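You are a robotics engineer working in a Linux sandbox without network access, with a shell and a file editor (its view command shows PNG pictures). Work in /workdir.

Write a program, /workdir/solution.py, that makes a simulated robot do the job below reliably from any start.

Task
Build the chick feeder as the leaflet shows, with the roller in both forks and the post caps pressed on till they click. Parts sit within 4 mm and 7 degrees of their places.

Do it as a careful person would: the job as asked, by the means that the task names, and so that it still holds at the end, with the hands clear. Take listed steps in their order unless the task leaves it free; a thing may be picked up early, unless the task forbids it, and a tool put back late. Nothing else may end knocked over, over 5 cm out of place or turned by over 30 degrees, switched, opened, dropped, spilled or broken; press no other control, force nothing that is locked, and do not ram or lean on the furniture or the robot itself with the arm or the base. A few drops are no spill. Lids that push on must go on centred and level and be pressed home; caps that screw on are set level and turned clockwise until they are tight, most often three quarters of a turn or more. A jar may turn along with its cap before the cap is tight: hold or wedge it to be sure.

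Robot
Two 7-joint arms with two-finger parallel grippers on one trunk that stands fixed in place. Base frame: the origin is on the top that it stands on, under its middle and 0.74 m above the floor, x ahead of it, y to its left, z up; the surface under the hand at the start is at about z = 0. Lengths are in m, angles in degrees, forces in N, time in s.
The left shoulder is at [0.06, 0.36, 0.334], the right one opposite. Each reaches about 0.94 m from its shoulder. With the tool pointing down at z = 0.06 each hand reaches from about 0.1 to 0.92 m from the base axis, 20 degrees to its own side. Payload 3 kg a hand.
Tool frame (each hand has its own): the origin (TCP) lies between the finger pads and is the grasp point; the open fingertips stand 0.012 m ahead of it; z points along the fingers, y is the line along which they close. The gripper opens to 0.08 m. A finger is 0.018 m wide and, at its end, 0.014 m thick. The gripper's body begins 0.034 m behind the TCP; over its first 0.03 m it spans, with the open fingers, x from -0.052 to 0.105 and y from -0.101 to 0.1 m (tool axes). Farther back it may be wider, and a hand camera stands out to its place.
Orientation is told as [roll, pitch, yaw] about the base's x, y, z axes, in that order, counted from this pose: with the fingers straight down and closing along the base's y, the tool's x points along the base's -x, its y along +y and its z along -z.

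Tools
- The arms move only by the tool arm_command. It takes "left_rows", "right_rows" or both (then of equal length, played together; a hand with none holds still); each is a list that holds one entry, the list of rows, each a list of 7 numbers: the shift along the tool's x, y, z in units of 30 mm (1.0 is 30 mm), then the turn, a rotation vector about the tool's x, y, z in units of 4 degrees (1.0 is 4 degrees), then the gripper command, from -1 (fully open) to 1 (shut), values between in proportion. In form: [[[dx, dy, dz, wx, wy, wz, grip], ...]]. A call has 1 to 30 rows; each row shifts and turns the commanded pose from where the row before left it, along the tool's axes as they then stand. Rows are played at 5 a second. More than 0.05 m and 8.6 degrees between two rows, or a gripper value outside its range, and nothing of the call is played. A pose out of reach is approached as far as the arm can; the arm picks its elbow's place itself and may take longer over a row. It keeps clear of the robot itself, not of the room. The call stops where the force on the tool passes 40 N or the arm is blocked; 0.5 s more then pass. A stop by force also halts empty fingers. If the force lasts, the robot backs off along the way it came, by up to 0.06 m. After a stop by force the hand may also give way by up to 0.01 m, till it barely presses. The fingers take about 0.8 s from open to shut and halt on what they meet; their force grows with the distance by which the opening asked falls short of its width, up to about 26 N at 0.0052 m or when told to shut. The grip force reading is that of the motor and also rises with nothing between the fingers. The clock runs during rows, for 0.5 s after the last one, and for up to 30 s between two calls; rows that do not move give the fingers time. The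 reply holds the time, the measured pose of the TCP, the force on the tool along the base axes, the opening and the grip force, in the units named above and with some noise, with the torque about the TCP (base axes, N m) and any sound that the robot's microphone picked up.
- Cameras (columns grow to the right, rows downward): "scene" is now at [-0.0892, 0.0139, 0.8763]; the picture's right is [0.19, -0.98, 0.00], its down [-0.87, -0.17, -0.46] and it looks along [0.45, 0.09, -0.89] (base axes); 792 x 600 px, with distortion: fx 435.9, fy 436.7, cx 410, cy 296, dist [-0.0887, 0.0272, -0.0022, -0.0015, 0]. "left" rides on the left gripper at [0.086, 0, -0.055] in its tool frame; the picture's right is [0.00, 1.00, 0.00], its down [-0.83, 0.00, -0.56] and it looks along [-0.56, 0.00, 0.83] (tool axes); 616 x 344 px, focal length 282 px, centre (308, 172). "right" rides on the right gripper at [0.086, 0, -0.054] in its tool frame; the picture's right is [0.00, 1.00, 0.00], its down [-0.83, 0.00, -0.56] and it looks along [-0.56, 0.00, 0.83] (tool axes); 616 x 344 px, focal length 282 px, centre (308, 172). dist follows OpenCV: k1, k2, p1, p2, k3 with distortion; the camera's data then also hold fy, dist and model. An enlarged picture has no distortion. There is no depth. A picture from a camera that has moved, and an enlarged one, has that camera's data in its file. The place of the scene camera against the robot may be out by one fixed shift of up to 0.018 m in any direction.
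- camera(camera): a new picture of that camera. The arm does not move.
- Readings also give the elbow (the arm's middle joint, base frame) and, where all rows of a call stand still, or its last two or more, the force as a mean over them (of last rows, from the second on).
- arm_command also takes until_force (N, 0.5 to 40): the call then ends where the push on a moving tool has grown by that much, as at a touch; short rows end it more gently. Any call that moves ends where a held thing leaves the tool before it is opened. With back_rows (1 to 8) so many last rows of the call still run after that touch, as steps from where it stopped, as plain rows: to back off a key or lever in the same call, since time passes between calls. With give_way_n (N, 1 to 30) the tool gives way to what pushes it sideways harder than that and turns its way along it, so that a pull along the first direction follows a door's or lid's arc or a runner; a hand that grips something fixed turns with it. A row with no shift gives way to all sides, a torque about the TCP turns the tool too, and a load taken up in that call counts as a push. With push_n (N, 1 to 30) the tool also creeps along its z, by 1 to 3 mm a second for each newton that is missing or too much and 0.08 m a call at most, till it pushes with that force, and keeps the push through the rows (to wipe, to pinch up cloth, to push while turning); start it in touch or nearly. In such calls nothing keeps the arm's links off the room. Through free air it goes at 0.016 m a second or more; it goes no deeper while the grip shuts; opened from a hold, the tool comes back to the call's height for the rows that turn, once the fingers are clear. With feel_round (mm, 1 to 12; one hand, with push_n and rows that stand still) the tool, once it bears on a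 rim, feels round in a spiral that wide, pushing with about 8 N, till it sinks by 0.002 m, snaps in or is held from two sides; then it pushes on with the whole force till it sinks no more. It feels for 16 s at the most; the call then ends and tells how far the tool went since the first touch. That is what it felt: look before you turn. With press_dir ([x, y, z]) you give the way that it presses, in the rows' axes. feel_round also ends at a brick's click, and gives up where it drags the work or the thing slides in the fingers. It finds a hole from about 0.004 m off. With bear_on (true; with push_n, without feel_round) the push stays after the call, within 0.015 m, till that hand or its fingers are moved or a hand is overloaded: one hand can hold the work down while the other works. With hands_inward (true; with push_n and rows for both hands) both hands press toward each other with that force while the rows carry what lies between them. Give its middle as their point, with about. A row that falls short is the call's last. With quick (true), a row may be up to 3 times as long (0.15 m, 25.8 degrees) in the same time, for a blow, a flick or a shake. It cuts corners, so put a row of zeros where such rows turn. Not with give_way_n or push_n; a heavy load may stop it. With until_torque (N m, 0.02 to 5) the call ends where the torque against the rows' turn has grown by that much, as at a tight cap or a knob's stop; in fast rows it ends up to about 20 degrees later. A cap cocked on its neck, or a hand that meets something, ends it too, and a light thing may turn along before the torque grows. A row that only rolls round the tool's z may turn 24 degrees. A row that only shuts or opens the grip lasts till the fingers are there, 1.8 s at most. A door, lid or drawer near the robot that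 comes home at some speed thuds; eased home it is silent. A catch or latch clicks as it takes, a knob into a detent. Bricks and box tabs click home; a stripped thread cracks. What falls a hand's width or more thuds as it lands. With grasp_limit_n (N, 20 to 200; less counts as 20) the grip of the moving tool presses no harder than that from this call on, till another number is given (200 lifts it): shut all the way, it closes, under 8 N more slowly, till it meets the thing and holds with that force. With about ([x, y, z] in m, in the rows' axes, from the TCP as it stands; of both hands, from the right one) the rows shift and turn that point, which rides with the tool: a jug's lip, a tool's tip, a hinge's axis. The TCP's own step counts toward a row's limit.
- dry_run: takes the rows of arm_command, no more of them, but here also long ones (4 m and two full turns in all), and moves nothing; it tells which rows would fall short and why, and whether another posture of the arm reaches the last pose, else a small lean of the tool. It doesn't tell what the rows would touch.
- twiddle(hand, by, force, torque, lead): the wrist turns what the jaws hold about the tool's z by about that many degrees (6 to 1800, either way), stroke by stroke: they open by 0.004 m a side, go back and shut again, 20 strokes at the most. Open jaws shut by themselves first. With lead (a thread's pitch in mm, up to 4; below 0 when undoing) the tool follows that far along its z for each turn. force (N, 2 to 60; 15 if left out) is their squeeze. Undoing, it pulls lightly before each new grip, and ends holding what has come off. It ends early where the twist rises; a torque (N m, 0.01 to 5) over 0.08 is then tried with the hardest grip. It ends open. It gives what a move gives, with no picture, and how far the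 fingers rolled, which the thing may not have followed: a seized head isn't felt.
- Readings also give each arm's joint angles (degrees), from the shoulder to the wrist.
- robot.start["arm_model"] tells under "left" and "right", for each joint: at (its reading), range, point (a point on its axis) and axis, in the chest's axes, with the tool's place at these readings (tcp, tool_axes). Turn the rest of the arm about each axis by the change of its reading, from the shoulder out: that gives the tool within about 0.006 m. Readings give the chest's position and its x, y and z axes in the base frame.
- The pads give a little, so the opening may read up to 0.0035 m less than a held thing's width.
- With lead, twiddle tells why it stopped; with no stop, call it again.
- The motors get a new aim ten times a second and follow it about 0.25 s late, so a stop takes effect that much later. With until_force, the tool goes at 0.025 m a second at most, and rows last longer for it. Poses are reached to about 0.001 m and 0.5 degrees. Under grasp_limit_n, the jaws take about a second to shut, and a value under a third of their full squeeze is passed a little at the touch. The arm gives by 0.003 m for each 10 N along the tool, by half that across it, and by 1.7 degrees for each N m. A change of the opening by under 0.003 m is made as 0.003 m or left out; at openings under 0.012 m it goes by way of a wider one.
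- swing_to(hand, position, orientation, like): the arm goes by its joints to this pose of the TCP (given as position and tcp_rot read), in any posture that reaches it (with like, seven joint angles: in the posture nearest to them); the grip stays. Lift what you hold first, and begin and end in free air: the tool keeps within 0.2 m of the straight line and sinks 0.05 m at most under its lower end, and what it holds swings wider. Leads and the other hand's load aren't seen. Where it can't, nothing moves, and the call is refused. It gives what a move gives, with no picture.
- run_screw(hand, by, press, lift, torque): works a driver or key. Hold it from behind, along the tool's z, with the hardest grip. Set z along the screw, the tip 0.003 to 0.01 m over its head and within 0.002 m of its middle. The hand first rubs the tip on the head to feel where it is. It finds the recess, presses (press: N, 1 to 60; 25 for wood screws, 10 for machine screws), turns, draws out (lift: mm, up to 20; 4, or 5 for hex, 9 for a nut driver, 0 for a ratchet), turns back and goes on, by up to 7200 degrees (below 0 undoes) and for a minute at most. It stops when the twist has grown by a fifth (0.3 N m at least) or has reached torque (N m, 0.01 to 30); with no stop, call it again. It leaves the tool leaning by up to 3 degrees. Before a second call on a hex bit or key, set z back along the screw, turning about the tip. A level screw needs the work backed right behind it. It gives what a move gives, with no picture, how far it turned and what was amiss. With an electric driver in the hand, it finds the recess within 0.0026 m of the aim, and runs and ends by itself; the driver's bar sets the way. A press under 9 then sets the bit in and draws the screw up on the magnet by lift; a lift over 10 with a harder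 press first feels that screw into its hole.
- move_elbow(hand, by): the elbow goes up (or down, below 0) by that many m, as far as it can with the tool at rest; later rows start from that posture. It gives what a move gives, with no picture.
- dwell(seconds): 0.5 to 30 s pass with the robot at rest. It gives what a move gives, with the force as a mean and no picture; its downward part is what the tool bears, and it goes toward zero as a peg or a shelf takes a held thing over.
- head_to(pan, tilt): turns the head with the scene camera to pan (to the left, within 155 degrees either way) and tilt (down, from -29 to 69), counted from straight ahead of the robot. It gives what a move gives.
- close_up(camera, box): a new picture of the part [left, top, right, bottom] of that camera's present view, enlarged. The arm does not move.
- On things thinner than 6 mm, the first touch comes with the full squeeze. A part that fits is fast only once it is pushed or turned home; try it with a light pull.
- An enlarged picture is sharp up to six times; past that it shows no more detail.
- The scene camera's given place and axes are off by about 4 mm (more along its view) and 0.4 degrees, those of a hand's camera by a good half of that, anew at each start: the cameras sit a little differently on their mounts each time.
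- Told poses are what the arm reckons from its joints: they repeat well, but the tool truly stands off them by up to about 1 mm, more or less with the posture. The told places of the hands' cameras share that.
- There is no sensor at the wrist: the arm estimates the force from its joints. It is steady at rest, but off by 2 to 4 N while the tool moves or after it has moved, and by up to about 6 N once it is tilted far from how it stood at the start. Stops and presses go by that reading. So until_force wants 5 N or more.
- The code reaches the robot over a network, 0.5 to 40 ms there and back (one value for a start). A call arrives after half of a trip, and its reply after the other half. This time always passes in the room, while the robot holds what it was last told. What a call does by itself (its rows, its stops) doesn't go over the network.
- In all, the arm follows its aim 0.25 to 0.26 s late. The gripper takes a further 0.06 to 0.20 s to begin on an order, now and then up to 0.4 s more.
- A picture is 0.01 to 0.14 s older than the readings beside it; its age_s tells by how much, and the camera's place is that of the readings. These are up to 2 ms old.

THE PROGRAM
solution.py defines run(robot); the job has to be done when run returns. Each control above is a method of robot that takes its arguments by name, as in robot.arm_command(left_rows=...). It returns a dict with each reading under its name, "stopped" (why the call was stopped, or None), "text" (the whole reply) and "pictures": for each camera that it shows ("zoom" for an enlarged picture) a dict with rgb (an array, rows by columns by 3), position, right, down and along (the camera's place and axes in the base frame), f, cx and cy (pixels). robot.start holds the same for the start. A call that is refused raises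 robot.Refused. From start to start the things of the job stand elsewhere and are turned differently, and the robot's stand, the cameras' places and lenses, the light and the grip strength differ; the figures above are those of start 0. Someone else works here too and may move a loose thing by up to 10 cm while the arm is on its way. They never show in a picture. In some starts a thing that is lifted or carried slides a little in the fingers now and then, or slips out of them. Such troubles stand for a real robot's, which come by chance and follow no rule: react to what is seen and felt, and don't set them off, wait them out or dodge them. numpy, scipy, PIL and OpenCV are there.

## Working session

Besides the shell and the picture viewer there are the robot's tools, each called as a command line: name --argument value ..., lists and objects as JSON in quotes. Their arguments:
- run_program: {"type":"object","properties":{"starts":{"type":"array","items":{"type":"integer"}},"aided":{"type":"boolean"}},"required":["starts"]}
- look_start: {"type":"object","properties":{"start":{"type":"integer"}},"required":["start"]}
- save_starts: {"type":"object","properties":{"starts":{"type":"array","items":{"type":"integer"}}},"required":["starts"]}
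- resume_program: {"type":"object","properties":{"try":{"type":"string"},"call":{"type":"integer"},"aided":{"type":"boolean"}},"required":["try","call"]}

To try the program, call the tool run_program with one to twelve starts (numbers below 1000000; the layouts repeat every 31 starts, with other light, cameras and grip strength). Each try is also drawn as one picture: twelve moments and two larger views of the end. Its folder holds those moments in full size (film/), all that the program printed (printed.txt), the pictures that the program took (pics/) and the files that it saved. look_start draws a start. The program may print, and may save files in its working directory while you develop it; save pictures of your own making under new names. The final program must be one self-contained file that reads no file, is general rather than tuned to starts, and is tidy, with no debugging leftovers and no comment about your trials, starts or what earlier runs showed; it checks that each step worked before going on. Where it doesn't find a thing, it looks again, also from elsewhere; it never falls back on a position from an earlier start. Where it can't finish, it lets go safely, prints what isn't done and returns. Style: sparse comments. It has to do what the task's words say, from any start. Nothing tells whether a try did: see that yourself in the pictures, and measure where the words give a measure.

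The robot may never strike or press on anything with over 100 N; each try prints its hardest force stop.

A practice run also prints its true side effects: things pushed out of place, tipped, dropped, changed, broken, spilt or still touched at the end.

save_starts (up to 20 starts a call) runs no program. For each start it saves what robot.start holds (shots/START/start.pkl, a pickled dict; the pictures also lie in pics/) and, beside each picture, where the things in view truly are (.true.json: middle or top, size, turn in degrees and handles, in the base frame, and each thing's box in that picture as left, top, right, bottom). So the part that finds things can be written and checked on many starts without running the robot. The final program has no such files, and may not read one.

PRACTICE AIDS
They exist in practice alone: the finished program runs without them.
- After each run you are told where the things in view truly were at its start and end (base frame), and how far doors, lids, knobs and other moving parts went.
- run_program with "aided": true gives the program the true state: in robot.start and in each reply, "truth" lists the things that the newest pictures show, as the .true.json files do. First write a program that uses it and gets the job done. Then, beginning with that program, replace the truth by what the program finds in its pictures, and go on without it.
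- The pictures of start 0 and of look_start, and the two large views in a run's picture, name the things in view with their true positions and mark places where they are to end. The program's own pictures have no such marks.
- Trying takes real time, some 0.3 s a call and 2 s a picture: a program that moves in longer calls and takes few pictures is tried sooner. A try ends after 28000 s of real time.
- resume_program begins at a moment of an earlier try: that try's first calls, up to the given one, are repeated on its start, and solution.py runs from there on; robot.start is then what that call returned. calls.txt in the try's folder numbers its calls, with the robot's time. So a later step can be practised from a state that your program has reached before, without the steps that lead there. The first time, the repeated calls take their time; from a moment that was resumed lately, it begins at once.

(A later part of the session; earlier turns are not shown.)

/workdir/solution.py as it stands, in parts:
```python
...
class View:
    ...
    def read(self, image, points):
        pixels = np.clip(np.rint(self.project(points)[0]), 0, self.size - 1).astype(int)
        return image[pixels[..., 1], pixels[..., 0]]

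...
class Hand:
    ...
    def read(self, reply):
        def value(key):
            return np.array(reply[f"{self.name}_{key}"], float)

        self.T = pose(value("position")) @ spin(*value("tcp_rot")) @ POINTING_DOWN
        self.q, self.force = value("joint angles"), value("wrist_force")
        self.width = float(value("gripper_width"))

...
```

run_program --starts '[313,314,315,317,318,319,320,321,322,323,324,325]' --aided false

```text
start 313: the program ran to its end; ended at 640 s after 592 calls; force stops 0; side effects: none; picture: runs/083_start313/film.png
truly, at the start (base frame, m): feed trough middle [0.117, -0.047, 0.02], turned -100.0 degrees; wire hoop middle [0.365, -0.299, 0.052], turned -90.0 degrees; wire hoop middle [0.365, -0.343, 0.052], turned -90.0 degrees; wire hoop middle [0.365, -0.387, 0.052], turned -90.0 degrees; wire hoop middle [0.365, -0.431, 0.052], turned -90.0 degrees; wire hoop middle [0.365, -0.475, 0.052], turned -90.0 degrees; trough divider middle [0.23, -0.3, 0.033], turned -90.0 degrees; forked post middle [0.325, 0.33, 0.076], turned -90.0 degrees; trough divider middle [0.23, -0.35, 0.033], turned -90.0 degrees; forked post middle [0.325, 0.255, 0.076], turned -90.0 degrees; guard roller middle [0.2, 0.185, 0.017], turned -174.0 degrees; post cap middle [0.032, -0.153, 0.009], turned 172.0 degrees; post cap middle [0.474, -0.249, 0.009], turned 128.0 degrees; leaflet middle [0.615, -0.127, 0.133], turned -90.0 degrees; feeder base middle [0.335, -0.06, 0.019], turned -90.0 degrees
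truly, at the end (base frame, m): feed trough middle [0.336, -0.061, 0.051], turned -90.0 degrees; wire hoop middle [0.335, -0.156, 0.064], turned -90.0 degrees; wire hoop middle [0.335, -0.108, 0.064], turned -90.0 degrees; wire hoop middle [0.335, 0.038, 0.064], turned -90.0 degrees; wire hoop middle [0.335, -0.062, 0.064], turned -90.0 degrees; wire hoop middle [0.335, -0.012, 0.064], turned -90.0 degrees; trough divider middle [0.336, -0.085, 0.063], turned -91.0 degrees; forked post middle [0.335, 0.083, 0.087], turned -90.0 degrees; trough divider middle [0.336, -0.037, 0.063], turned -90.0 degrees; forked post middle [0.335, -0.203, 0.087], turned -90.0 degrees; guard roller middle [0.336, -0.059, 0.136], turned 90.0 degrees; post cap middle [0.335, 0.083, 0.16], turned 0.0 degrees; post cap middle [0.335, -0.203, 0.16], turned 90.0 degrees
The feeder is built.

start 314: the program ran to its end; ended at 595 s after 518 calls; force stops 0; side effects: none; picture: runs/083_start314/film.png
truly, at the start (base frame, m): feed trough middle [0.12, -0.02, 0.02], turned 75.0 degrees; wire hoop middle [0.415, -0.25, 0.052], turned -90.0 degrees; wire hoop middle [0.415, -0.294, 0.052], turned -90.0 degrees; wire hoop middle [0.415, -0.338, 0.052], turned -90.0 degrees; wire hoop middle [0.415, -0.382, 0.052], turned -90.0 degrees; wire hoop middle [0.415, -0.426, 0.052], turned -90.0 degrees; trough divider middle [0.28, -0.25, 0.033], turned -90.0 degrees; forked post middle [0.375, 0.38, 0.076], turned -90.0 degrees; trough divider middle [0.28, -0.3, 0.033], turned -90.0 degrees; forked post middle [0.375, 0.305, 0.076], turned -90.0 degrees; guard roller middle [0.34, 0.235, 0.017], turned 0.0 degrees; post cap middle [0.485, -0.083, 0.009], turned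 107.0 degrees; post cap middle [0.264, -0.481, 0.009], turned 79.0 degrees; leaflet middle [0.633, -0.034, 0.133], turned -90.0 degrees; feeder base middle [0.385, -0.01, 0.019], turned -90.0 degrees
truly, at the end (base frame, m): feed trough middle [0.385, -0.01, 0.051], turned 90.0 degrees; wire hoop middle [0.386, -0.106, 0.064], turned -90.0 degrees; wire hoop middle [0.386, -0.058, 0.064], turned -90.0 degrees; wire hoop middle [0.385, -0.01, 0.064], turned -90.0 degrees; wire hoop middle [0.385, 0.086, 0.064], turned -90.0 degrees; wire hoop middle [0.385, 0.038, 0.064], turned -90.0 degrees; trough divider middle [0.385, -0.034, 0.063], turned -90.0 degrees; forked post middle [0.385, 0.133, 0.087], turned -90.0 degrees; trough divider middle [0.386, 0.014, 0.063], turned -90.0 degrees; forked post middle [0.385, -0.153, 0.087], turned -90.0 degrees; guard roller middle [0.385, -0.008, 0.136], turned -90.0 degrees; post cap middle [0.385, -0.153, 0.16], turned 89.0 degrees; post cap middle [0.385, 0.133, 0.16], turned -90.0 degrees
The feeder is built.

start 315: the program ran to its end; ended at 626 s after 609 calls; force stops 0; side effects: none; picture: runs/083_start315/film.png
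truly, at the start (base frame, m): feed trough middle [0.136, 0.05, 0.02], turned -66.0 degrees; wire hoop middle [0.365, -0.249, 0.052], turned -90.0 degrees; wire hoop middle [0.365, -0.293, 0.052], turned -90.0 degrees; wire hoop middle [0.365, -0.337, 0.052], turned -90.0 degrees; wire hoop middle [0.365, -0.381, 0.052], turned -90.0 degrees; wire hoop middle [0.365, -0.425, 0.052], turned -90.0 degrees; trough divider middle [0.23, -0.25, 0.033], turned -90.0 degrees; forked post middle [0.325, 0.38, 0.076], turned -90.0 degrees; trough divider middle [0.23, -0.3, 0.033], turned -90.0 degrees; forked post middle [0.325, 0.305, 0.076], turned -90.0 degrees; guard roller middle [0.29, 0.235, 0.017], turned 0.0 degrees; post cap middle [0.198, -0.386, 0.009], turned -67.0 degrees; post cap middle [0.173, -0.188, 0.009], turned -108.0 degrees; leaflet middle [0.555, -0.045, 0.133], turned -83.0 degrees; feeder base middle [0.335, -0.01, 0.019], turned -90.0 degrees
truly, at the end (base frame, m): feed trough middle [0.335, -0.009, 0.051], turned -90.0 degrees; wire hoop middle [0.335, -0.106, 0.064], turned -90.0 degrees; wire hoop middle [0.335, -0.058, 0.064], turned -90.0 degrees; wire hoop middle [0.336, -0.012, 0.064], turned -90.0 degrees; wire hoop middle [0.334, 0.088, 0.064], turned -90.0 degrees; wire hoop middle [0.335, 0.038, 0.064], turned -90.0 degrees; trough divider middle [0.336, -0.034, 0.063], turned -90.0 degrees; forked post middle [0.335, 0.133, 0.087], turned -90.0 degrees; trough divider middle [0.335, 0.015, 0.063], turned -90.0 degrees; forked post middle [0.335, -0.153, 0.087], turned -90.0 degrees; guard roller middle [0.335, -0.009, 0.136], turned -90.0 degrees; post cap middle [0.335, 0.133, 0.16], turned -90.0 degrees; post cap middle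 [0.335, -0.153, 0.16], turned -90.0 degrees
Trying again: the hand does not get to the cap.
The feeder is built.

start 317: the program ran to its end; ended at 541 s after 474 calls; force stops 0; side effects: none; picture: runs/083_start317/film.png
truly, at the start (base frame, m): feed trough middle [0.178, 0.058, 0.02], turned 122.0 degrees; wire hoop middle [0.415, -0.099, 0.052], turned -90.0 degrees; wire hoop middle [0.415, -0.143, 0.052], turned -90.0 degrees; wire hoop middle [0.415, -0.187, 0.052], turned -90.0 degrees; wire hoop middle [0.415, -0.231, 0.052], turned -90.0 degrees; wire hoop middle [0.415, -0.275, 0.052], turned -90.0 degrees; trough divider middle [0.28, -0.1, 0.033], turned -90.0 degrees; forked post middle [0.375, 0.53, 0.076], turned -90.0 degrees; trough divider middle [0.28, -0.15, 0.033], turned -90.0 degrees; forked post middle [0.375, 0.455, 0.076], turned -90.0 degrees; guard roller middle [0.34, 0.385, 0.017], turned 0.0 degrees; post cap middle [0.37, -0.315, 0.009], turned 107.0 degrees; post cap middle [0.198, -0.213, 0.009], turned 4.0 degrees; feeder base middle [0.385, 0.14, 0.019], turned -90.0 degrees; leaflet middle [0.595, 0.062, 0.133], turned -86.0 degrees
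truly, at the end (base frame, m): feed trough middle [0.385, 0.14, 0.051], turned 90.0 degrees; wire hoop middle [0.385, 0.044, 0.064], turned -90.0 degrees; wire hoop middle [0.385, 0.092, 0.064], turned -90.0 degrees; wire hoop middle [0.385, 0.138, 0.064], turned -90.0 degrees; wire hoop middle [0.385, 0.19, 0.064], turned -90.0 degrees; wire hoop middle [0.385, 0.236, 0.064], turned -91.0 degrees; trough divider middle [0.385, 0.116, 0.063], turned -90.0 degrees; forked post middle [0.385, -0.003, 0.087], turned 90.0 degrees; trough divider middle [0.385, 0.165, 0.063], turned -90.0 degrees; forked post middle [0.385, 0.283, 0.087], turned -90.0 degrees; guard roller middle [0.385, 0.141, 0.136], turned -90.0 degrees; post cap middle [0.385, -0.003, 0.16], turned 90.0 degrees; post cap middle [0.385, 0.283, 0.16], turned 1.0 degrees
The feeder is built.

start 318: the program ran to its end; ended at 2077 s after 1015 calls; force stops 0; side effects: none; picture: runs/083_start318/film.png
truly, at the start (base frame, m): feed trough middle [0.187, 0.125, 0.02], turned -119.0 degrees; wire hoop middle [0.415, -0.15, 0.052], turned -90.0 degrees; wire hoop middle [0.415, -0.194, 0.052], turned -90.0 degrees; wire hoop middle [0.415, -0.238, 0.052], turned -90.0 degrees; wire hoop middle [0.415, -0.282, 0.052], turned -90.0 degrees; wire hoop middle [0.415, -0.326, 0.052], turned -90.0 degrees; trough divider middle [0.28, -0.15, 0.033], turned -90.0 degrees; forked post middle [0.375, 0.48, 0.076], turned -90.0 degrees; trough divider middle [0.28, -0.2, 0.033], turned -90.0 degrees; forked post middle [0.375, 0.405, 0.076], turned -90.0 degrees; guard roller middle [0.525, 0.197, 0.013], turned -82.0 degrees; post cap middle [0.62, -0.265, 0.009], turned 53.0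 degrees; post cap middle [0.263, -0.417, 0.009], turned 110.0 degrees; leaflet middle [0.676, 0.087, 0.133], turned -90.0 degrees; feeder base middle [0.385, 0.09, 0.019], turned -90.0 degrees
truly, at the end (base frame, m): feed trough middle [0.385, 0.09, 0.051], turned -90.0 degrees; wire hoop middle [0.385, -0.006, 0.064], turned -90.0 degrees; wire hoop middle [0.385, 0.042, 0.064], turned -90.0 degrees; wire hoop middle [0.386, 0.09, 0.064], turned -90.0 degrees; wire hoop middle [0.385, 0.134, 0.07], turned 90.0 degrees; wire hoop middle [0.385, 0.158, 0.073], turned 90.0 degrees; trough divider middle [0.385, 0.066, 0.063], turned -90.0 degrees; forked post middle [0.375, 0.48, 0.076], turned -90.0 degrees; trough divider middle [0.385, 0.114, 0.063], turned -90.0 degrees; forked post middle [0.375, 0.405, 0.076], turned -90.0 degrees; guard roller middle [0.671, 0.4, 0.013], turned 8.0 degrees; post cap middle [0.62, -0.265, 0.009], turned 53.0 degrees; post cap middle [0.263, -0.417, 0.009], turned 110.0 degrees
Trying again: the hoop slipped out of the fingers.
Trying again: the hoop has been moved.
Trying again: no hoop was found that can be taken.
Trying again: no hoop was found that can be taken.
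Trying again: no hoop was found that can be taken.
Trying again: no hoop was found that can be taken.
Trying again: no hoop was found that can be taken.
Trying again: no hoop was found that can be taken.
Trying again: no hoop was found that can be taken.
Trying again: no hoop was found that can be taken.
Trying again: no hoop was found that can be taken.
Trying again: no hoop was found that can be taken.
Stopped: no hoop was found that can be taken.
Not done: hoop, post, post, roller, cap, cap.

start 319: the program ran to its end; ended at 697 s after 781 calls; force stops 0; side effects: none; picture: runs/083_start319/film.png
truly, at the start (base frame, m): feed trough middle [0.172, 0.001, 0.02], turned 102.0 degrees; wire hoop middle [0.415, -0.2, 0.052], turned -90.0 degrees; wire hoop middle [0.415, -0.244, 0.052], turned -90.0 degrees; wire hoop middle [0.415, -0.288, 0.052], turned -90.0 degrees; wire hoop middle [0.415, -0.332, 0.052], turned -90.0 degrees; wire hoop middle [0.415, -0.376, 0.052], turned -90.0 degrees; trough divider middle [0.28, -0.2, 0.033], turned -90.0 degrees; forked post middle [0.375, 0.43, 0.076], turned -90.0 degrees; trough divider middle [0.28, -0.25, 0.033], turned -90.0 degrees; forked post middle [0.375, 0.355, 0.076], turned -90.0 degrees; guard roller middle [0.34, 0.285, 0.017], turned 0.0 degrees; post cap middle [0.064, -0.072, 0.009], turned 33.0 degrees; post cap middle [0.245, -0.428, 0.009], turned -100.0 degrees; leaflet middle [0.652, -0.064, 0.133], turned -97.0 degrees; feeder base middle [0.385, 0.04, 0.019], turned -90.0 degrees
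truly, at the end (base frame, m): feed trough middle [0.387, 0.042, 0.051], turned 90.0 degrees; wire hoop middle [0.386, -0.055, 0.064], turned -90.0 degrees; wire hoop middle [0.386, -0.009, 0.064], turned -90.0 degrees; wire hoop middle [0.386, 0.039, 0.064], turned -90.0 degrees; wire hoop middle [0.387, 0.089, 0.064], turned -90.0 degrees; wire hoop middle [0.386, 0.137, 0.064], turned -90.0 degrees; trough divider middle [0.387, 0.017, 0.063], turned -90.0 degrees; forked post middle [0.386, 0.184, 0.087], turned -90.0 degrees; trough divider middle [0.387, 0.066, 0.063], turned -90.0 degrees; forked post middle [0.386, -0.102, 0.087], turned -90.0 degrees; guard roller middle [0.386, 0.042, 0.136], turned -90.0 degrees; post cap middle [0.386, -0.101, 0.16], turned 90.0 degrees; post cap middle [0.386, 0.184, 0.16], turned -180.0 degrees
The feeder is built.

start 320: the program ran to its end; ended at 659 s after 538 calls; force stops 0; side effects: none; picture: runs/083_start320/film.png
truly, at the start (base frame, m): feed trough middle [0.22, 0.02, 0.02], turned 98.0 degrees; wire hoop middle [0.415, -0.149, 0.052], turned -90.0 degrees; wire hoop middle [0.415, -0.193, 0.052], turned -90.0 degrees; wire hoop middle [0.415, -0.237, 0.052], turned -90.0 degrees; wire hoop middle [0.415, -0.281, 0.052], turned -90.0 degrees; wire hoop middle [0.415, -0.325, 0.052], turned -90.0 degrees; trough divider middle [0.28, -0.15, 0.033], turned -90.0 degrees; forked post middle [0.375, 0.48, 0.076], turned -90.0 degrees; trough divider middle [0.28, -0.2, 0.033], turned -90.0 degrees; forked post middle [0.375, 0.405, 0.076], turned -90.0 degrees; guard roller middle [0.34, 0.335, 0.017], turned 0.0 degrees; post cap middle [0.433, -0.395, 0.009], turned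 -67.0 degrees; post cap middle [0.143, -0.221, 0.009], turned 146.0 degrees; leaflet middle [0.652, 0.007, 0.133], turned -81.0 degrees; feeder base middle [0.385, 0.09, 0.019], turned -90.0 degrees
truly, at the end (base frame, m): feed trough middle [0.386, 0.091, 0.051], turned 90.0 degrees; wire hoop middle [0.386, -0.006, 0.064], turned -90.0 degrees; wire hoop middle [0.386, 0.042, 0.064], turned -90.0 degrees; wire hoop middle [0.385, 0.09, 0.064], turned -90.0 degrees; wire hoop middle [0.386, 0.138, 0.064], turned -91.0 degrees; wire hoop middle [0.385, 0.186, 0.064], turned -91.0 degrees; trough divider middle [0.386, 0.066, 0.063], turned -90.0 degrees; forked post middle [0.385, -0.053, 0.087], turned 90.0 degrees; trough divider middle [0.385, 0.115, 0.063], turned -90.0 degrees; forked post middle [0.385, 0.234, 0.087], turned -90.0 degrees; guard roller middle [0.385, 0.092, 0.136], turned -90.0 degrees; post cap middle [0.385, -0.054, 0.16], turned -90.0 degrees; post cap middle [0.385, 0.234, 0.16], turned 90.0 degrees
Trying again: the trough has been moved.
The feeder is built.

start 321: the program ran to its end; ended at 767 s after 618 calls; force stops 0; side effects: none; picture: runs/083_start321/film.png
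truly, at the start (base frame, m): feed trough middle [0.175, 0.05, 0.02], turned -118.0 degrees; wire hoop middle [0.415, -0.25, 0.052], turned -90.0 degrees; wire hoop middle [0.415, -0.294, 0.052], turned -90.0 degrees; wire hoop middle [0.415, -0.338, 0.052], turned -90.0 degrees; wire hoop middle [0.415, -0.382, 0.052], turned -90.0 degrees; wire hoop middle [0.415, -0.426, 0.052], turned -90.0 degrees; trough divider middle [0.28, -0.25, 0.033], turned -90.0 degrees; forked post middle [0.375, 0.38, 0.076], turned -90.0 degrees; trough divider middle [0.28, -0.3, 0.033], turned -90.0 degrees; forked post middle [0.375, 0.305, 0.076], turned -90.0 degrees; guard roller middle [0.34, 0.235, 0.017], turned 0.0 degrees; post cap middle [0.161, -0.245, 0.009], turned -11.0 degrees; post cap middle [0.525, -0.137, 0.009], turned -32.0 degrees; leaflet middle [0.686, 0.025, 0.133], turned -87.0 degrees; feeder base middle [0.385, -0.01, 0.019], turned -90.0 degrees
truly, at the end (base frame, m): feed trough middle [0.386, -0.009, 0.051], turned -90.0 degrees; wire hoop middle [0.386, -0.104, 0.064], turned -90.0 degrees; wire hoop middle [0.385, -0.058, 0.064], turned -90.0 degrees; wire hoop middle [0.386, -0.01, 0.064], turned -90.0 degrees; wire hoop middle [0.385, 0.087, 0.064], turned -90.0 degrees; wire hoop middle [0.386, 0.038, 0.064], turned -90.0 degrees; trough divider middle [0.386, -0.033, 0.063], turned -90.0 degrees; forked post middle [0.386, 0.133, 0.087], turned -90.0 degrees; trough divider middle [0.386, 0.015, 0.063], turned -90.0 degrees; forked post middle [0.386, -0.153, 0.087], turned -90.0 degrees; guard roller middle [0.386, -0.008, 0.136], turned -90.0 degrees; post cap middle [0.386, 0.133, 0.16], turned -90.0 degrees; post cap middle [0.386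, -0.153, 0.16], turned -1.0 degrees
Trying again: the cap slipped out of the fingers.
The feeder is built.

start 322: the program ran to its end; ended at 573 s after 476 calls; force stops 0; side effects: none; picture: runs/083_start322/film.png
truly, at the start (base frame, m): feed trough middle [0.116, 0.03, 0.02], turned 80.0 degrees; wire hoop middle [0.415, -0.15, 0.052], turned -90.0 degrees; wire hoop middle [0.415, -0.194, 0.052], turned -90.0 degrees; wire hoop middle [0.415, -0.238, 0.052], turned -90.0 degrees; wire hoop middle [0.415, -0.282, 0.052], turned -90.0 degrees; wire hoop middle [0.415, -0.326, 0.052], turned -90.0 degrees; trough divider middle [0.28, -0.15, 0.033], turned -90.0 degrees; forked post middle [0.375, 0.48, 0.076], turned -90.0 degrees; trough divider middle [0.28, -0.2, 0.033], turned -90.0 degrees; forked post middle [0.375, 0.405, 0.076], turned -90.0 degrees; guard roller middle [0.34, 0.335, 0.017], turned 0.0 degrees; post cap middle [0.317, -0.278, 0.009], turned 115.0 degrees; post cap middle [0.22, -0.019, 0.009], turned 33.0 degrees; leaflet middle [0.621, -0.003, 0.133], turned -85.0 degrees; feeder base middle [0.385, 0.09, 0.019], turned -90.0 degrees
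truly, at the end (base frame, m): feed trough middle [0.386, 0.091, 0.051], turned 90.0 degrees; wire hoop middle [0.385, -0.006, 0.064], turned -90.0 degrees; wire hoop middle [0.385, 0.04, 0.064], turned -90.0 degrees; wire hoop middle [0.385, 0.09, 0.064], turned -90.0 degrees; wire hoop middle [0.385, 0.138, 0.064], turned -90.0 degrees; wire hoop middle [0.385, 0.188, 0.064], turned -90.0 degrees; trough divider middle [0.386, 0.067, 0.063], turned -90.0 degrees; forked post middle [0.385, -0.053, 0.087], turned 90.0 degrees; trough divider middle [0.386, 0.114, 0.063], turned -90.0 degrees; forked post middle [0.385, 0.233, 0.087], turned -90.0 degrees; guard roller middle [0.385, 0.09, 0.136], turned -90.0 degrees; post cap middle [0.385, -0.053, 0.16], turned 90.0 degrees; post cap middle [0.385, 0.233, 0.16], turned 0.0 degrees
The feeder is built.

start 323: the program ran to its end; ended at 671 s after 715 calls; force stops 0; side effects: none; picture: runs/083_start323/film.png
truly, at the start (base frame, m): feed trough middle [0.24, -0.21, 0.02], turned -90.0 degrees; wire hoop middle [0.415, -0.449, 0.052], turned -90.0 degrees; wire hoop middle [0.415, -0.493, 0.052], turned -90.0 degrees; wire hoop middle [0.415, -0.537, 0.052], turned -90.0 degrees; wire hoop middle [0.415, -0.581, 0.052], turned -90.0 degrees; wire hoop middle [0.415, -0.625, 0.052], turned -90.0 degrees; trough divider middle [0.28, -0.45, 0.033], turned -90.0 degrees; forked post middle [0.375, 0.18, 0.076], turned -90.0 degrees; trough divider middle [0.28, -0.5, 0.033], turned -90.0 degrees; forked post middle [0.375, 0.105, 0.076], turned -90.0 degrees; guard roller middle [0.127, -0.142, 0.013], turned 87.0 degrees; post cap middle [0.094, -0.533, 0.009], turned 169.0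 degrees; post cap middle [0.167, -0.583, 0.009], turned -105.0 degrees; leaflet middle [0.608, -0.16, 0.133], turned -77.0 degrees; feeder base middle [0.385, -0.21, 0.019], turned -90.0 degrees
truly, at the end (base frame, m): feed trough middle [0.385, -0.21, 0.051], turned -90.0 degrees; wire hoop middle [0.385, -0.112, 0.064], turned -90.0 degrees; wire hoop middle [0.385, -0.306, 0.064], turned -90.0 degrees; wire hoop middle [0.385, -0.256, 0.064], turned -90.0 degrees; wire hoop middle [0.385, -0.21, 0.064], turned -91.0 degrees; wire hoop middle [0.385, -0.16, 0.064], turned -90.0 degrees; trough divider middle [0.385, -0.186, 0.063], turned -90.0 degrees; forked post middle [0.385, -0.067, 0.087], turned -90.0 degrees; trough divider middle [0.385, -0.234, 0.063], turned -90.0 degrees; forked post middle [0.385, -0.353, 0.087], turned -90.0 degrees; guard roller middle [0.386, -0.21, 0.136], turned 90.0 degrees; post cap middle [0.385, -0.353, 0.16], turned 180.0 degrees; post cap middle [0.385, -0.067, 0.16], turned 0.0 degrees
Trying again: the trough has been moved.
The feeder is built.

start 324: the program ran to its end; ended at 779 s after 809 calls; force stops 0; side effects: none; picture: runs/083_start324/film.png
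truly, at the start (base frame, m): feed trough middle [0.131, -0.134, 0.02], turned 74.0 degrees; wire hoop middle [0.415, -0.05, 0.052], turned -90.0 degrees; wire hoop middle [0.415, -0.094, 0.052], turned -90.0 degrees; wire hoop middle [0.415, -0.138, 0.052], turned -90.0 degrees; wire hoop middle [0.415, -0.182, 0.052], turned -90.0 degrees; wire hoop middle [0.415, -0.226, 0.052], turned -90.0 degrees; trough divider middle [0.28, -0.05, 0.033], turned -90.0 degrees; forked post middle [0.375, 0.58, 0.076], turned -90.0 degrees; trough divider middle [0.28, -0.1, 0.033], turned -90.0 degrees; forked post middle [0.375, 0.505, 0.076], turned -90.0 degrees; guard roller middle [0.253, 0.259, 0.013], turned -99.0 degrees; post cap middle [0.187, 0.047, 0.009], turned -146.0 degrees; post cap middle [0.253, -0.258, 0.009], turned -18.0 degrees; leaflet middle [0.625, 0.213, 0.133], turned -77.0 degrees; feeder base middle [0.385, 0.19, 0.019], turned -90.0 degrees
truly, at the end (base frame, m): feed trough middle [0.384, 0.19, 0.051], turned 90.0 degrees; wire hoop middle [0.385, 0.286, 0.064], turned -90.0 degrees; wire hoop middle [0.385, 0.094, 0.064], turned -91.0 degrees; wire hoop middle [0.385, 0.142, 0.064], turned -90.0 degrees; wire hoop middle [0.385, 0.19, 0.064], turned -90.0 degrees; wire hoop middle [0.385, 0.238, 0.064], turned -89.0 degrees; trough divider middle [0.384, 0.165, 0.063], turned -90.0 degrees; forked post middle [0.385, 0.047, 0.087], turned 90.0 degrees; trough divider middle [0.384, 0.214, 0.063], turned -90.0 degrees; forked post middle [0.385, 0.333, 0.087], turned -90.0 degrees; guard roller middle [0.385, 0.19, 0.136], turned -90.0 degrees; post cap middle [0.385, 0.047, 0.16], turned 179.0 degrees; post cap middle [0.385, 0.333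, 0.16], turned 0.0 degrees
Trying again: the roller slipped out of the fingers.
Trying again: the roller slipped out of the fingers.
Trying again: the roller has been moved.
Trying again: the roller has been moved.
The feeder is built.

start 325: the program ran to its end; ended at 633 s after 519 calls; force stops 0; side effects: none; picture: runs/083_start325/film.png
truly, at the start (base frame, m): feed trough middle [0.146, -0.172, 0.02], turned 29.0 degrees; wire hoop middle [0.415, -0.35, 0.052], turned -90.0 degrees; wire hoop middle [0.415, -0.394, 0.052], turned -90.0 degrees; wire hoop middle [0.415, -0.438, 0.052], turned -90.0 degrees; wire hoop middle [0.415, -0.482, 0.052], turned -90.0 degrees; wire hoop middle [0.415, -0.526, 0.052], turned -90.0 degrees; trough divider middle [0.28, -0.35, 0.033], turned -90.0 degrees; forked post middle [0.375, 0.28, 0.076], turned -90.0 degrees; trough divider middle [0.28, -0.4, 0.033], turned -90.0 degrees; forked post middle [0.375, 0.205, 0.076], turned -90.0 degrees; guard roller middle [0.172, 0.158, 0.013], turned -102.0 degrees; post cap middle [0.479, -0.591, 0.009], turned -51.0 degrees; post cap middle [0.604, -0.416, 0.009], turned 118.0 degrees; leaflet middle [0.67, -0.135, 0.133], turned -86.0 degrees; feeder base middle [0.385, -0.11, 0.019], turned -90.0 degrees
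truly, at the end (base frame, m): feed trough middle [0.386, -0.11, 0.051], turned -90.0 degrees; wire hoop middle [0.386, -0.206, 0.064], turned -90.0 degrees; wire hoop middle [0.385, -0.013, 0.064], turned -90.0 degrees; wire hoop middle [0.385, -0.156, 0.064], turned -90.0 degrees; wire hoop middle [0.385, -0.11, 0.064], turned -90.0 degrees; wire hoop middle [0.386, -0.062, 0.064], turned -90.0 degrees; trough divider middle [0.386, -0.133, 0.063], turned -90.0 degrees; forked post middle [0.386, 0.033, 0.087], turned -90.0 degrees; trough divider middle [0.386, -0.086, 0.063], turned -90.0 degrees; forked post middle [0.386, -0.253, 0.087], turned -90.0 degrees; guard roller middle [0.386, -0.109, 0.136], turned -90.0 degrees; post cap middle [0.386, -0.253, 0.16], turned 0.0 degrees; post cap middle [0.386, 0.033, 0.16], turned -180.0 degrees
Trying again: the trough slipped out of the fingers.
The feeder is built.
```

```bash
cd /workdir; ls runs/083_start318/film; ls runs/083_start318/pics | wc -l; ls runs/083_start318/pics | grep png | awk 'NR>55 && NR<125' | tr '\n' ' '; awk '{print $1,$2,$4}' runs/083_start318/calls.txt | sed -n '235,400p' | awk '{printf "%s:%d:%s ", $1,$2,substr($3,1,2)}'
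```

```text
00_0s.png
01_67s.png
02_123s.png
03_239s.png
04_356s.png
05_570s.png
06_794s.png
07_954s.png
08_1178s.png
09_1526s.png
10_1798s.png
11_2077s.png
764
135_right.png 145_right.png 146_zoom.png 151_right.png 152_zoom.png 157_right.png 158_zoom.png 163_right.png 168_left.png 171_left.png 174_left.png 177_left.png 184_left.png 185_zoom.png 187_left.png 188_zoom.png 192_left.png 193_zoom.png 197_left.png 200_left.png 202_left.png 205_left.png 207_left.png 214_left.png 215_zoom.png 217_left.png 218_zoom.png 225_left.png 226_zoom.png 230_left.png 235_right.png 238_right.png 241_right.png 245_right.png 254_right.png 255_zoom.png 260_right.png 261_zoom.png 266_right.png 267_zoom.png 270_right.png 273_right.png 275_right.png 278_right.png 281_right.png 289_right.png 290_zoom.png 293_right.png 294_zoom.png 301_right.png 302_zoom.png 306_right.png 309_right.png 311_right.png 315_right.png 320_right.png 329_right.png 330_zoom.png 333_right.png 334_zoom.png 339_right.png 340_zoom.png 344_right.png 350_left.png 352_left.png 355_left.png 359_left.png 368_scene.png 369_zoom.png 235:246:ar 236:249:ar 237:252:ar 238:252:ca 239:252:cl 240:254:ar 241:256:ar 242:256:ca 243:257:ar 244:259:sw 245:259:ca 246:260:ar 247:260:ca 248:261:ar 249:262:ar 250:262:ca 251:263:ar 252:265:ar 253:265:ca 254:266:ar 255:268:ar 256:269:ar 257:270:ar 258:273:sw 259:275:sw 260:275:ca 261:275:cl 262:277:ar 263:278:ar 264:278:ca 265:278:cl 266:279:ar 267:280:ar 268:280:ar 269:282:ar 270:286:ar 271:286:ca 272:286:cl 273:287:ar 274:288:ar 275:290:ar 276:290:ca 277:292:ar 278:293:sw 279:293:ca 280:294:ar 281:294:ca 282:296:ar 283:297:ar 284:297:ca 285:298:ar 286:298:ar 287:299:ar 288:301:ar 289:301:ca 290:302:ar 291:303:ar 292:304:ar 293:306:ar 294:307:ar 295:308:sw 296:310:sw 297:311:sw 298:311:ca 299:311:cl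 300:314:ar 301:314:ca 302:314:cl 303:315:ar 304:316:ar 305:318:ar 306:322:ar 307:322:ca 308:322:cl 309:323:ar 310:324:ar 311:325:ar 312:325:ca 313:330:sw 314:331:ar 315:333:sw 316:336:sw 317:336:ca 318:337:ar 319:337:ca 320:339:ar 321:340:ar 322:340:ca 323:341:ar 324:342:ar 325:344:ar 326:344:ca 327:345:ar 328:346:ar 329:348:ar 330:349:ar 331:352:ar 332:353:sw 333:355:sw 334:355:ca 335:355:cl 336:355:cl 337:356:cl 338:356:cl 339:356:cl 340:356:cl 341:361:sw 342:363:sw 343:363:ca 344:369:sw 345:372:sw 346:375:sw 347:375:ca 348:380:sw 349:382:sw 350:382:ca 351:388:sw 352:390:sw 353:390:ca 354:399:sw 355:402:sw 356:402:ca 357:412:sw 358:414:sw 359:415:ar 360:418:sw 361:418:ca 362:419:ar 363:419:ca 364:420:ar 365:421:ar 366:421:ca 367:424:ar 368:424:ca 369:425:ar 370:426:ar 371:427:ar 372:429:ar 373:430:ar 374:431:sw 375:434:sw 376:435:sw 377:435:ca 378:435:cl 379:437:ar 380:438:ar 381:439:ar 382:439:ca 383:439:cl 384:440:ar 385:442:ar 386:454:ar 387:455:ar 388:455:ca 389:455:cl 390:457:ar 391:458:ar 392:458:ca 393:462:sw 394:463:ar 395:465:sw 396:468:sw 397:468:ca 398:469:ar 399:471:sw 400:473:sw 
```

View /workdir/runs/083_start318/film.png

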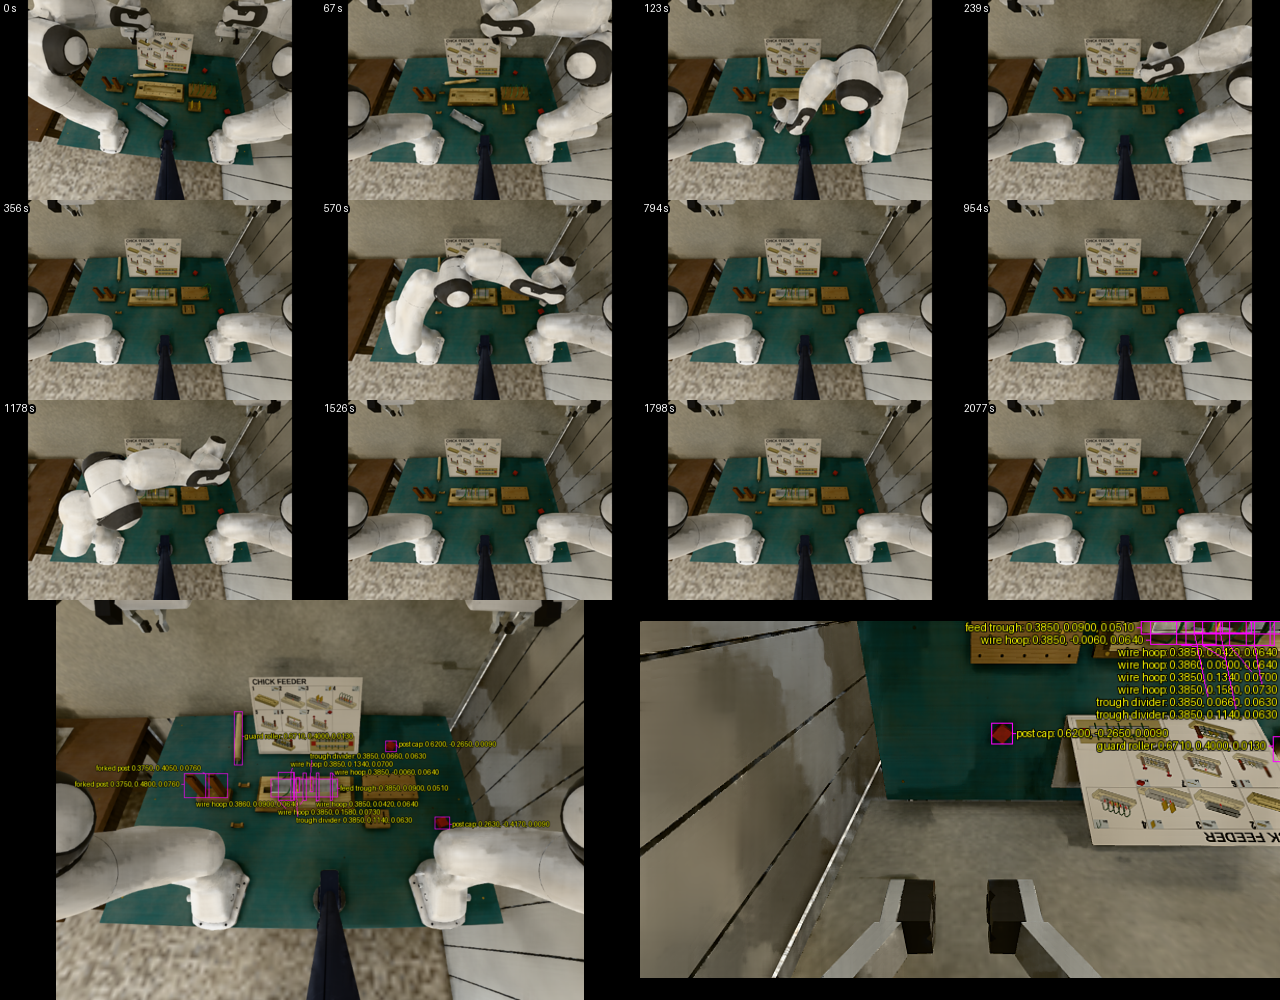

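```bash
cd /workdir/runs/083_start318/pics && ls | grep png | awk 'NR>=125 && NR<175' | tr '\n' ' '; python3 - <<'P'
import cv2,numpy as np,glob
fs=sorted(glob.glob('*.png'),key=lambda f:int(f.split('_')[0]))
i=[k for k,f in enumerate(fs) if f.startswith('368_scene')][0]
sel=[fs[k] for k in (i+7,i+8,i+9,i+10,i+11,i+12,i+16,i+18,i+20,i+21,i+22,i+23)]
ims=[]
for f in sel:
    im=cv2.imread(f); im=cv2.resize(im,(520,300),interpolation=cv2.INTER_AREA); cv2.putText(im,f,(5,20),0,0.6,(0,255,255),2); ims.append(im)
cv2.imwrite('/workdir/dev/m318.png',np.vstack([np.hstack(ims[k:k+3]) for k in range(0,12,3)]))
P
```

```text
370_zoom.png 371_zoom.png 372_zoom.png 373_zoom.png 374_zoom.png 377_left.png 382_left.png 385_left.png 388_left.png 392_left.png 397_right.png 399_right.png 403_right.png 405_right.png 414_right.png 415_zoom.png 419_right.png 420_zoom.png 426_right.png 427_zoom.png 430_right.png 435_left.png 439_scene.png 440_zoom.png 441_zoom.png 442_zoom.png 443_zoom.png 444_zoom.png 445_zoom.png 448_left.png 451_left.png 453_left.png 457_left.png 460_left.png 462_left.png 465_left.png 468_left.png 473_left.png 476_left.png 478_left.png 481_left.png 483_left.png 485_left.png 488_left.png 491_left.png 493_right.png 496_right.png 500_scene.png 501_zoom.png 502_zoom.png 
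```

View /workdir/dev/m318.png

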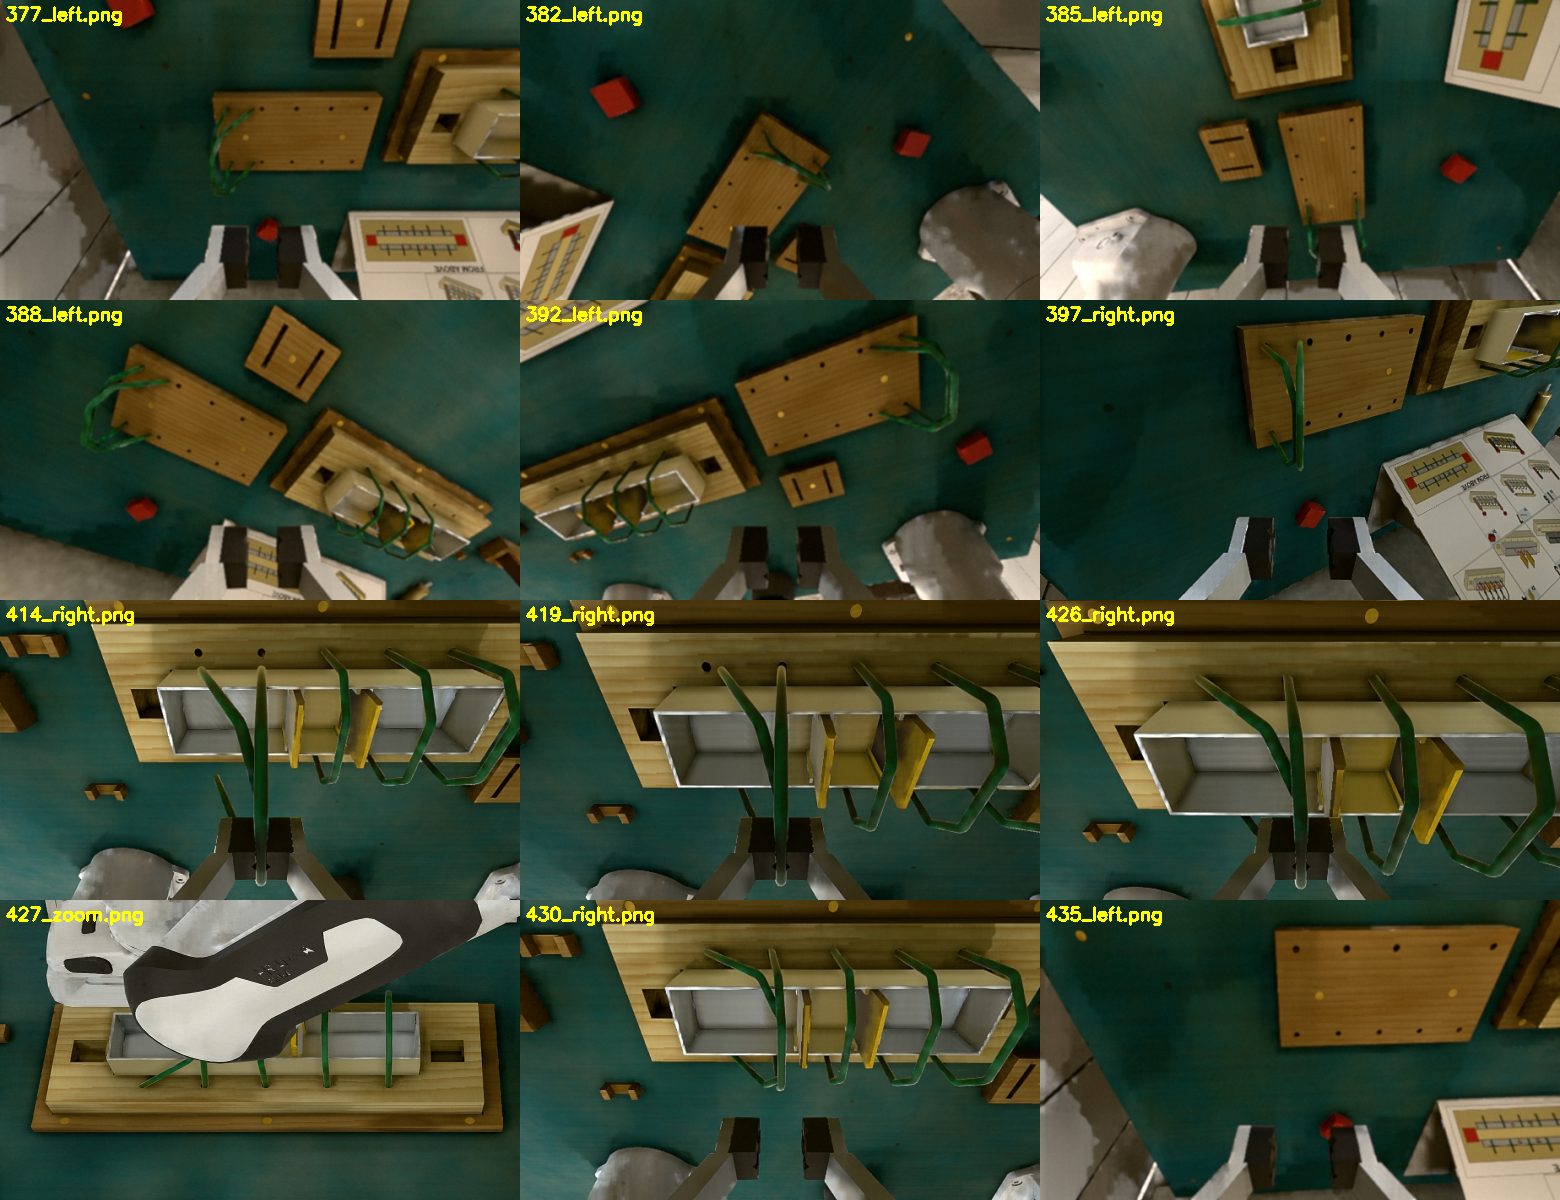

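```bash
cd /workdir && sed -n '/^def tumbled(/,$p' src/d_find.py; grep -n "^def find_fallen" src/d_find.py
```

```text
def tumbled(shape, views, places, others, hint):
    """The pose, however turned, at one of the places, in which the thing best suits the marks of its tint, and how well."""
    def votes(points):
        return np.mean([view.read(image, points) for view, image in zip(views, marks)], axis=0)

    marks, noise, count = [fresh_marks(shape, view, others) for view in views], np.random.default_rng(0), 3000
    core = np.vstack([along(a, b, 9 * MM) for a, b, _ in HOOP.rods]) if shape is HOOP else LOOKS[shape].core
    centre = np.where(np.ptp(core, axis=0) > 0, shape.middle, core[0])
    core = (2 * core - core.min(0) - core.max(0)) / np.maximum(np.ptp(core, axis=0), MM)
    points = np.vstack([core * (shape.half - 3 * MM), core[np.abs(core).max(1) > 0.99] * (shape.half + 5 * MM)])
    weights = np.where(np.arange(len(points)) < len(core), 1, -0.5) / len(core)
    turns = Rotation.from_quat(noise.normal(size=(count, 4))).as_matrix()
    middles = np.resize(places[np.argsort(-votes(places))[:150]], (count, 3))
    middles -= (turns @ points[noise.integers(len(core), size=count), :, None])[..., 0]
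    middles[0], turns[0] = carry(hint, centre), hint[:3, :3]
    for stride in np.geomspace(0.02, 0.001, 16):
        placed = middles[:, None] + points @ turns.transpose(0, 2, 1)
        scores = votes(placed) @ weights + 10 * np.minimum(placed[:, :len(core), 2].min(1), 0)
        best = np.resize(np.argsort(-scores)[:100], count)
        change = noise.normal(size=(count, 6)) * np.linspace(0, stride, count)[:, None]
        middles, turns = middles[best] + change[:, :3], turns[best] @ turn(change[:, 3:] / shape.radii)
    if shape is TROUGH and turns[0, 2, 2] < 0:
        turns[0] = turns[0] * (1, -1, -1)
    return pose(middles[0], turns[0]) @ shift(*-centre), votes(middles[0] + points[:len(core)] @ turns[0].T).mean()


def rolled_over(shape, T):
    """Poses that give much the same outline as T."""
    spindle, _, thin = np.eye(3)[np.argsort(-shape.half)]
    turns = [turn(spindle * roll * DEG) @ turn(thin * np.pi * (roll >= 180)) for roll in range(0, 360, 30)]
    if shape is HOOP:
        turns = [turn(thin * roll * DEG) for roll in range(0, 360, 15)]
    if shape is CAP:  # so stubby that it may as well lie flat or on a side
        turns += [(inverse(T) @ spin(x=x, z=z * (1 + x / 90)))[:3, :3] for x in (0, 90) for z in range(0, 90, 18)]
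    return [shape.turned(T, rotation) for rotation in turns]


def contrasts(shape, T, views, others):
    """How much the shape's opening differs in colour from the stuff beside it, in the pictures that face it."""
    found = []
    for view, (outward, inside, beside) in itertools.product(views, OPENINGS[shape]):
        points = carry(T, np.vstack([inside, beside]))
        facing = T[:3, :3] @ outward @ unit(view.eye - points[0]) > 0.25
        if facing and view.shows(view.project(points)[0]).all() and not Solids(view.blockers + others).hide(view.eye, points).any():
            hollow, solid = np.median(view.read(view.rgb, points).reshape(2, -1, 3), axis=1) + 5
            found.append(np.linalg.norm(hollow - solid) / np.linalg.norm(solid))
    return sorted(found)


def find_fallen(shape, views, starts, others):
    """The best fit of a thing that lies anyhow, from pictures taken on several sides, or None."""
    def best_of(poses, mm):
        fits = [Fit(shape, T, tumbled_doubt(shape, T, mm), views, others) for T in poses]
        fits = [fit for fit in fits if min(Solids([(shape, fit.T)]).gap(alike), lowest([(shape, fit.T)])) > -6 * MM]
        return max(fits, key=lambda fit: (fit.support - 0.2) * fit.extent * (4 + fit.T[2, 2]), default=None)

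    alike = Solids([thing for thing in others if thing[0] is shape])
    best = best_of(starts, 4 + 4 * np.eye(3)[shape.half.argmax()])
    if best and shape is DIVIDER:
        return best_of([shape.turned(best.T, spin(x=x)) for x in range(0, 360, 90)], 4)
    if best and shape is POST:
        poses = [shape.turned(best.T, spin(x=x, z=z)) for x in (0, 180) for z in (0, 90)]
        scores = [sum(contrasts(shape, T, views, others)[-2:]) for T in poses]
        return best_of([poses[np.argmax(scores)]], 1.5) if max(scores) > 0.4 else None
    if best and shape is CAP:
        poses = [best.T, shape.turned(best.T, spin(x=180))]
        scores = [sum(np.array(contrasts(shape, T, views, others)) - 0.25) for T in poses]
        return best_of([poses[np.argmax(scores)]], 1.5) if np.ptp(scores) > 0.12 else None
    return best


def colour_balance(view, base):
    """Gains that give the base's top the hue 48 and the table the hue 168."""
    points = carry(base, grid(across(160, 21), (-52, 52), 0))
    points = points[view.shows(view.project(points)[0]) & ~Solids(view.blockers).hide(view.eye, points)]
    wood = np.median(view.read(view.rgb, points), axis=0)
    table = view.rgb[view.marks(TABLE_TINT) > 0].mean(0)
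    red, blue = np.linalg.solve([wood[::2] * (0.8, 0.2), table[::2] * (-0.2, 1)], [wood[1], 0.8 * table[1]])
    return np.clip([red, 1, blue], 0.7, 1.4)


def table_top(view):
    """The least and the greatest x and y of the table."""
    painted = cv2.morphologyEx(np.uint8(view.marks(TABLE_TINT) > 0), cv2.MORPH_OPEN, np.ones((9, 9)))
    _, labels, stats, _ = cv2.connectedComponentsWithStats(painted)
    large = 1 + np.flatnonzero(stats[1:, cv2.CC_STAT_AREA] > 0.03 * stats[1:, cv2.CC_STAT_AREA].max())
    spots = view.at_height(np.argwhere(np.isin(labels, large))[::7, ::-1], 0.0)[:, :2]
    return spots.min(0), spots.max(0)


def fixtures(view, things, allowed):
    """Low boxes over the brown blocks on the table that are none of the known things."""
    view = copy.copy(view)
    view.blockers = view.blockers + things
    marks = view.marks(FIXTURE_TINT)
    brown = np.uint8(marks > 0) & cv2.erode(np.uint8(marks != 0), np.ones((5, 5)))
    count, labels = cv2.connectedComponents(cv2.morphologyEx(brown, cv2.MORPH_OPEN, np.ones((5, 5))))
    found = []
    for label in range(1, count):
        spots = view.at_height(np.argwhere(labels == label)[:, ::-1], 0.015)
        (x, y), (length, width), angle = cv2.minAreaRect(np.float32(spots[:, :2] / MM))
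        if allowed(spots).all() and length * width > 60 and len(spots) > 60:
            found.append((Shape("fixture", [box(length / 2 + 2, width / 2 + 2, (0, 19))]), shift(x * MM, y * MM) @ spin(z=angle)))
    return found
205:def find_fallen(shape, views, starts, others):
```

```bash
cd /workdir && cmp solution.py runs/083_start325/solution.py && cmp solution.py runs/082_start301/solution.py && echo "solution.py is the tested file"; grep -n "^import\|^from" solution.py | tr '\n' ';'; grep -c -i -E "open\(|truth|pickle|imwrite" solution.py; grep -l slipped runs/08[23]_*/printed.txt; grep -L "feeder is built" runs/08[23]_*/printed.txt; grep -l "no click" runs/08[23]_*/printed.txt
```

```text
solution.py is the tested file
6:import copy;7:import itertools;8:from collections import namedtuple;10:import cv2;11:import numpy as np;12:from scipy.linalg import block_diag;13:from scipy.spatial.distance import cdist;14:from scipy.spatial.transform import Rotation;0
runs/082_start301/printed.txt
runs/082_start303/printed.txt
runs/082_start309/printed.txt
runs/082_start310/printed.txt
runs/083_start318/printed.txt
runs/083_start321/printed.txt
runs/083_start324/printed.txt
runs/083_start325/printed.txt
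runs/083_start318/printed.txt
```

```bash
cd /workdir && cmp solution.py dev/solution_082.py && echo identical && python3 -c "import ast;ast.parse(open('solution.py').read());print('parses')" && wc -l solution.py && grep -nE "open\(|pickle|truth|imwrite|\.save\(" solution.py | head
```

```text
identical
parses
2327 solution.py
```

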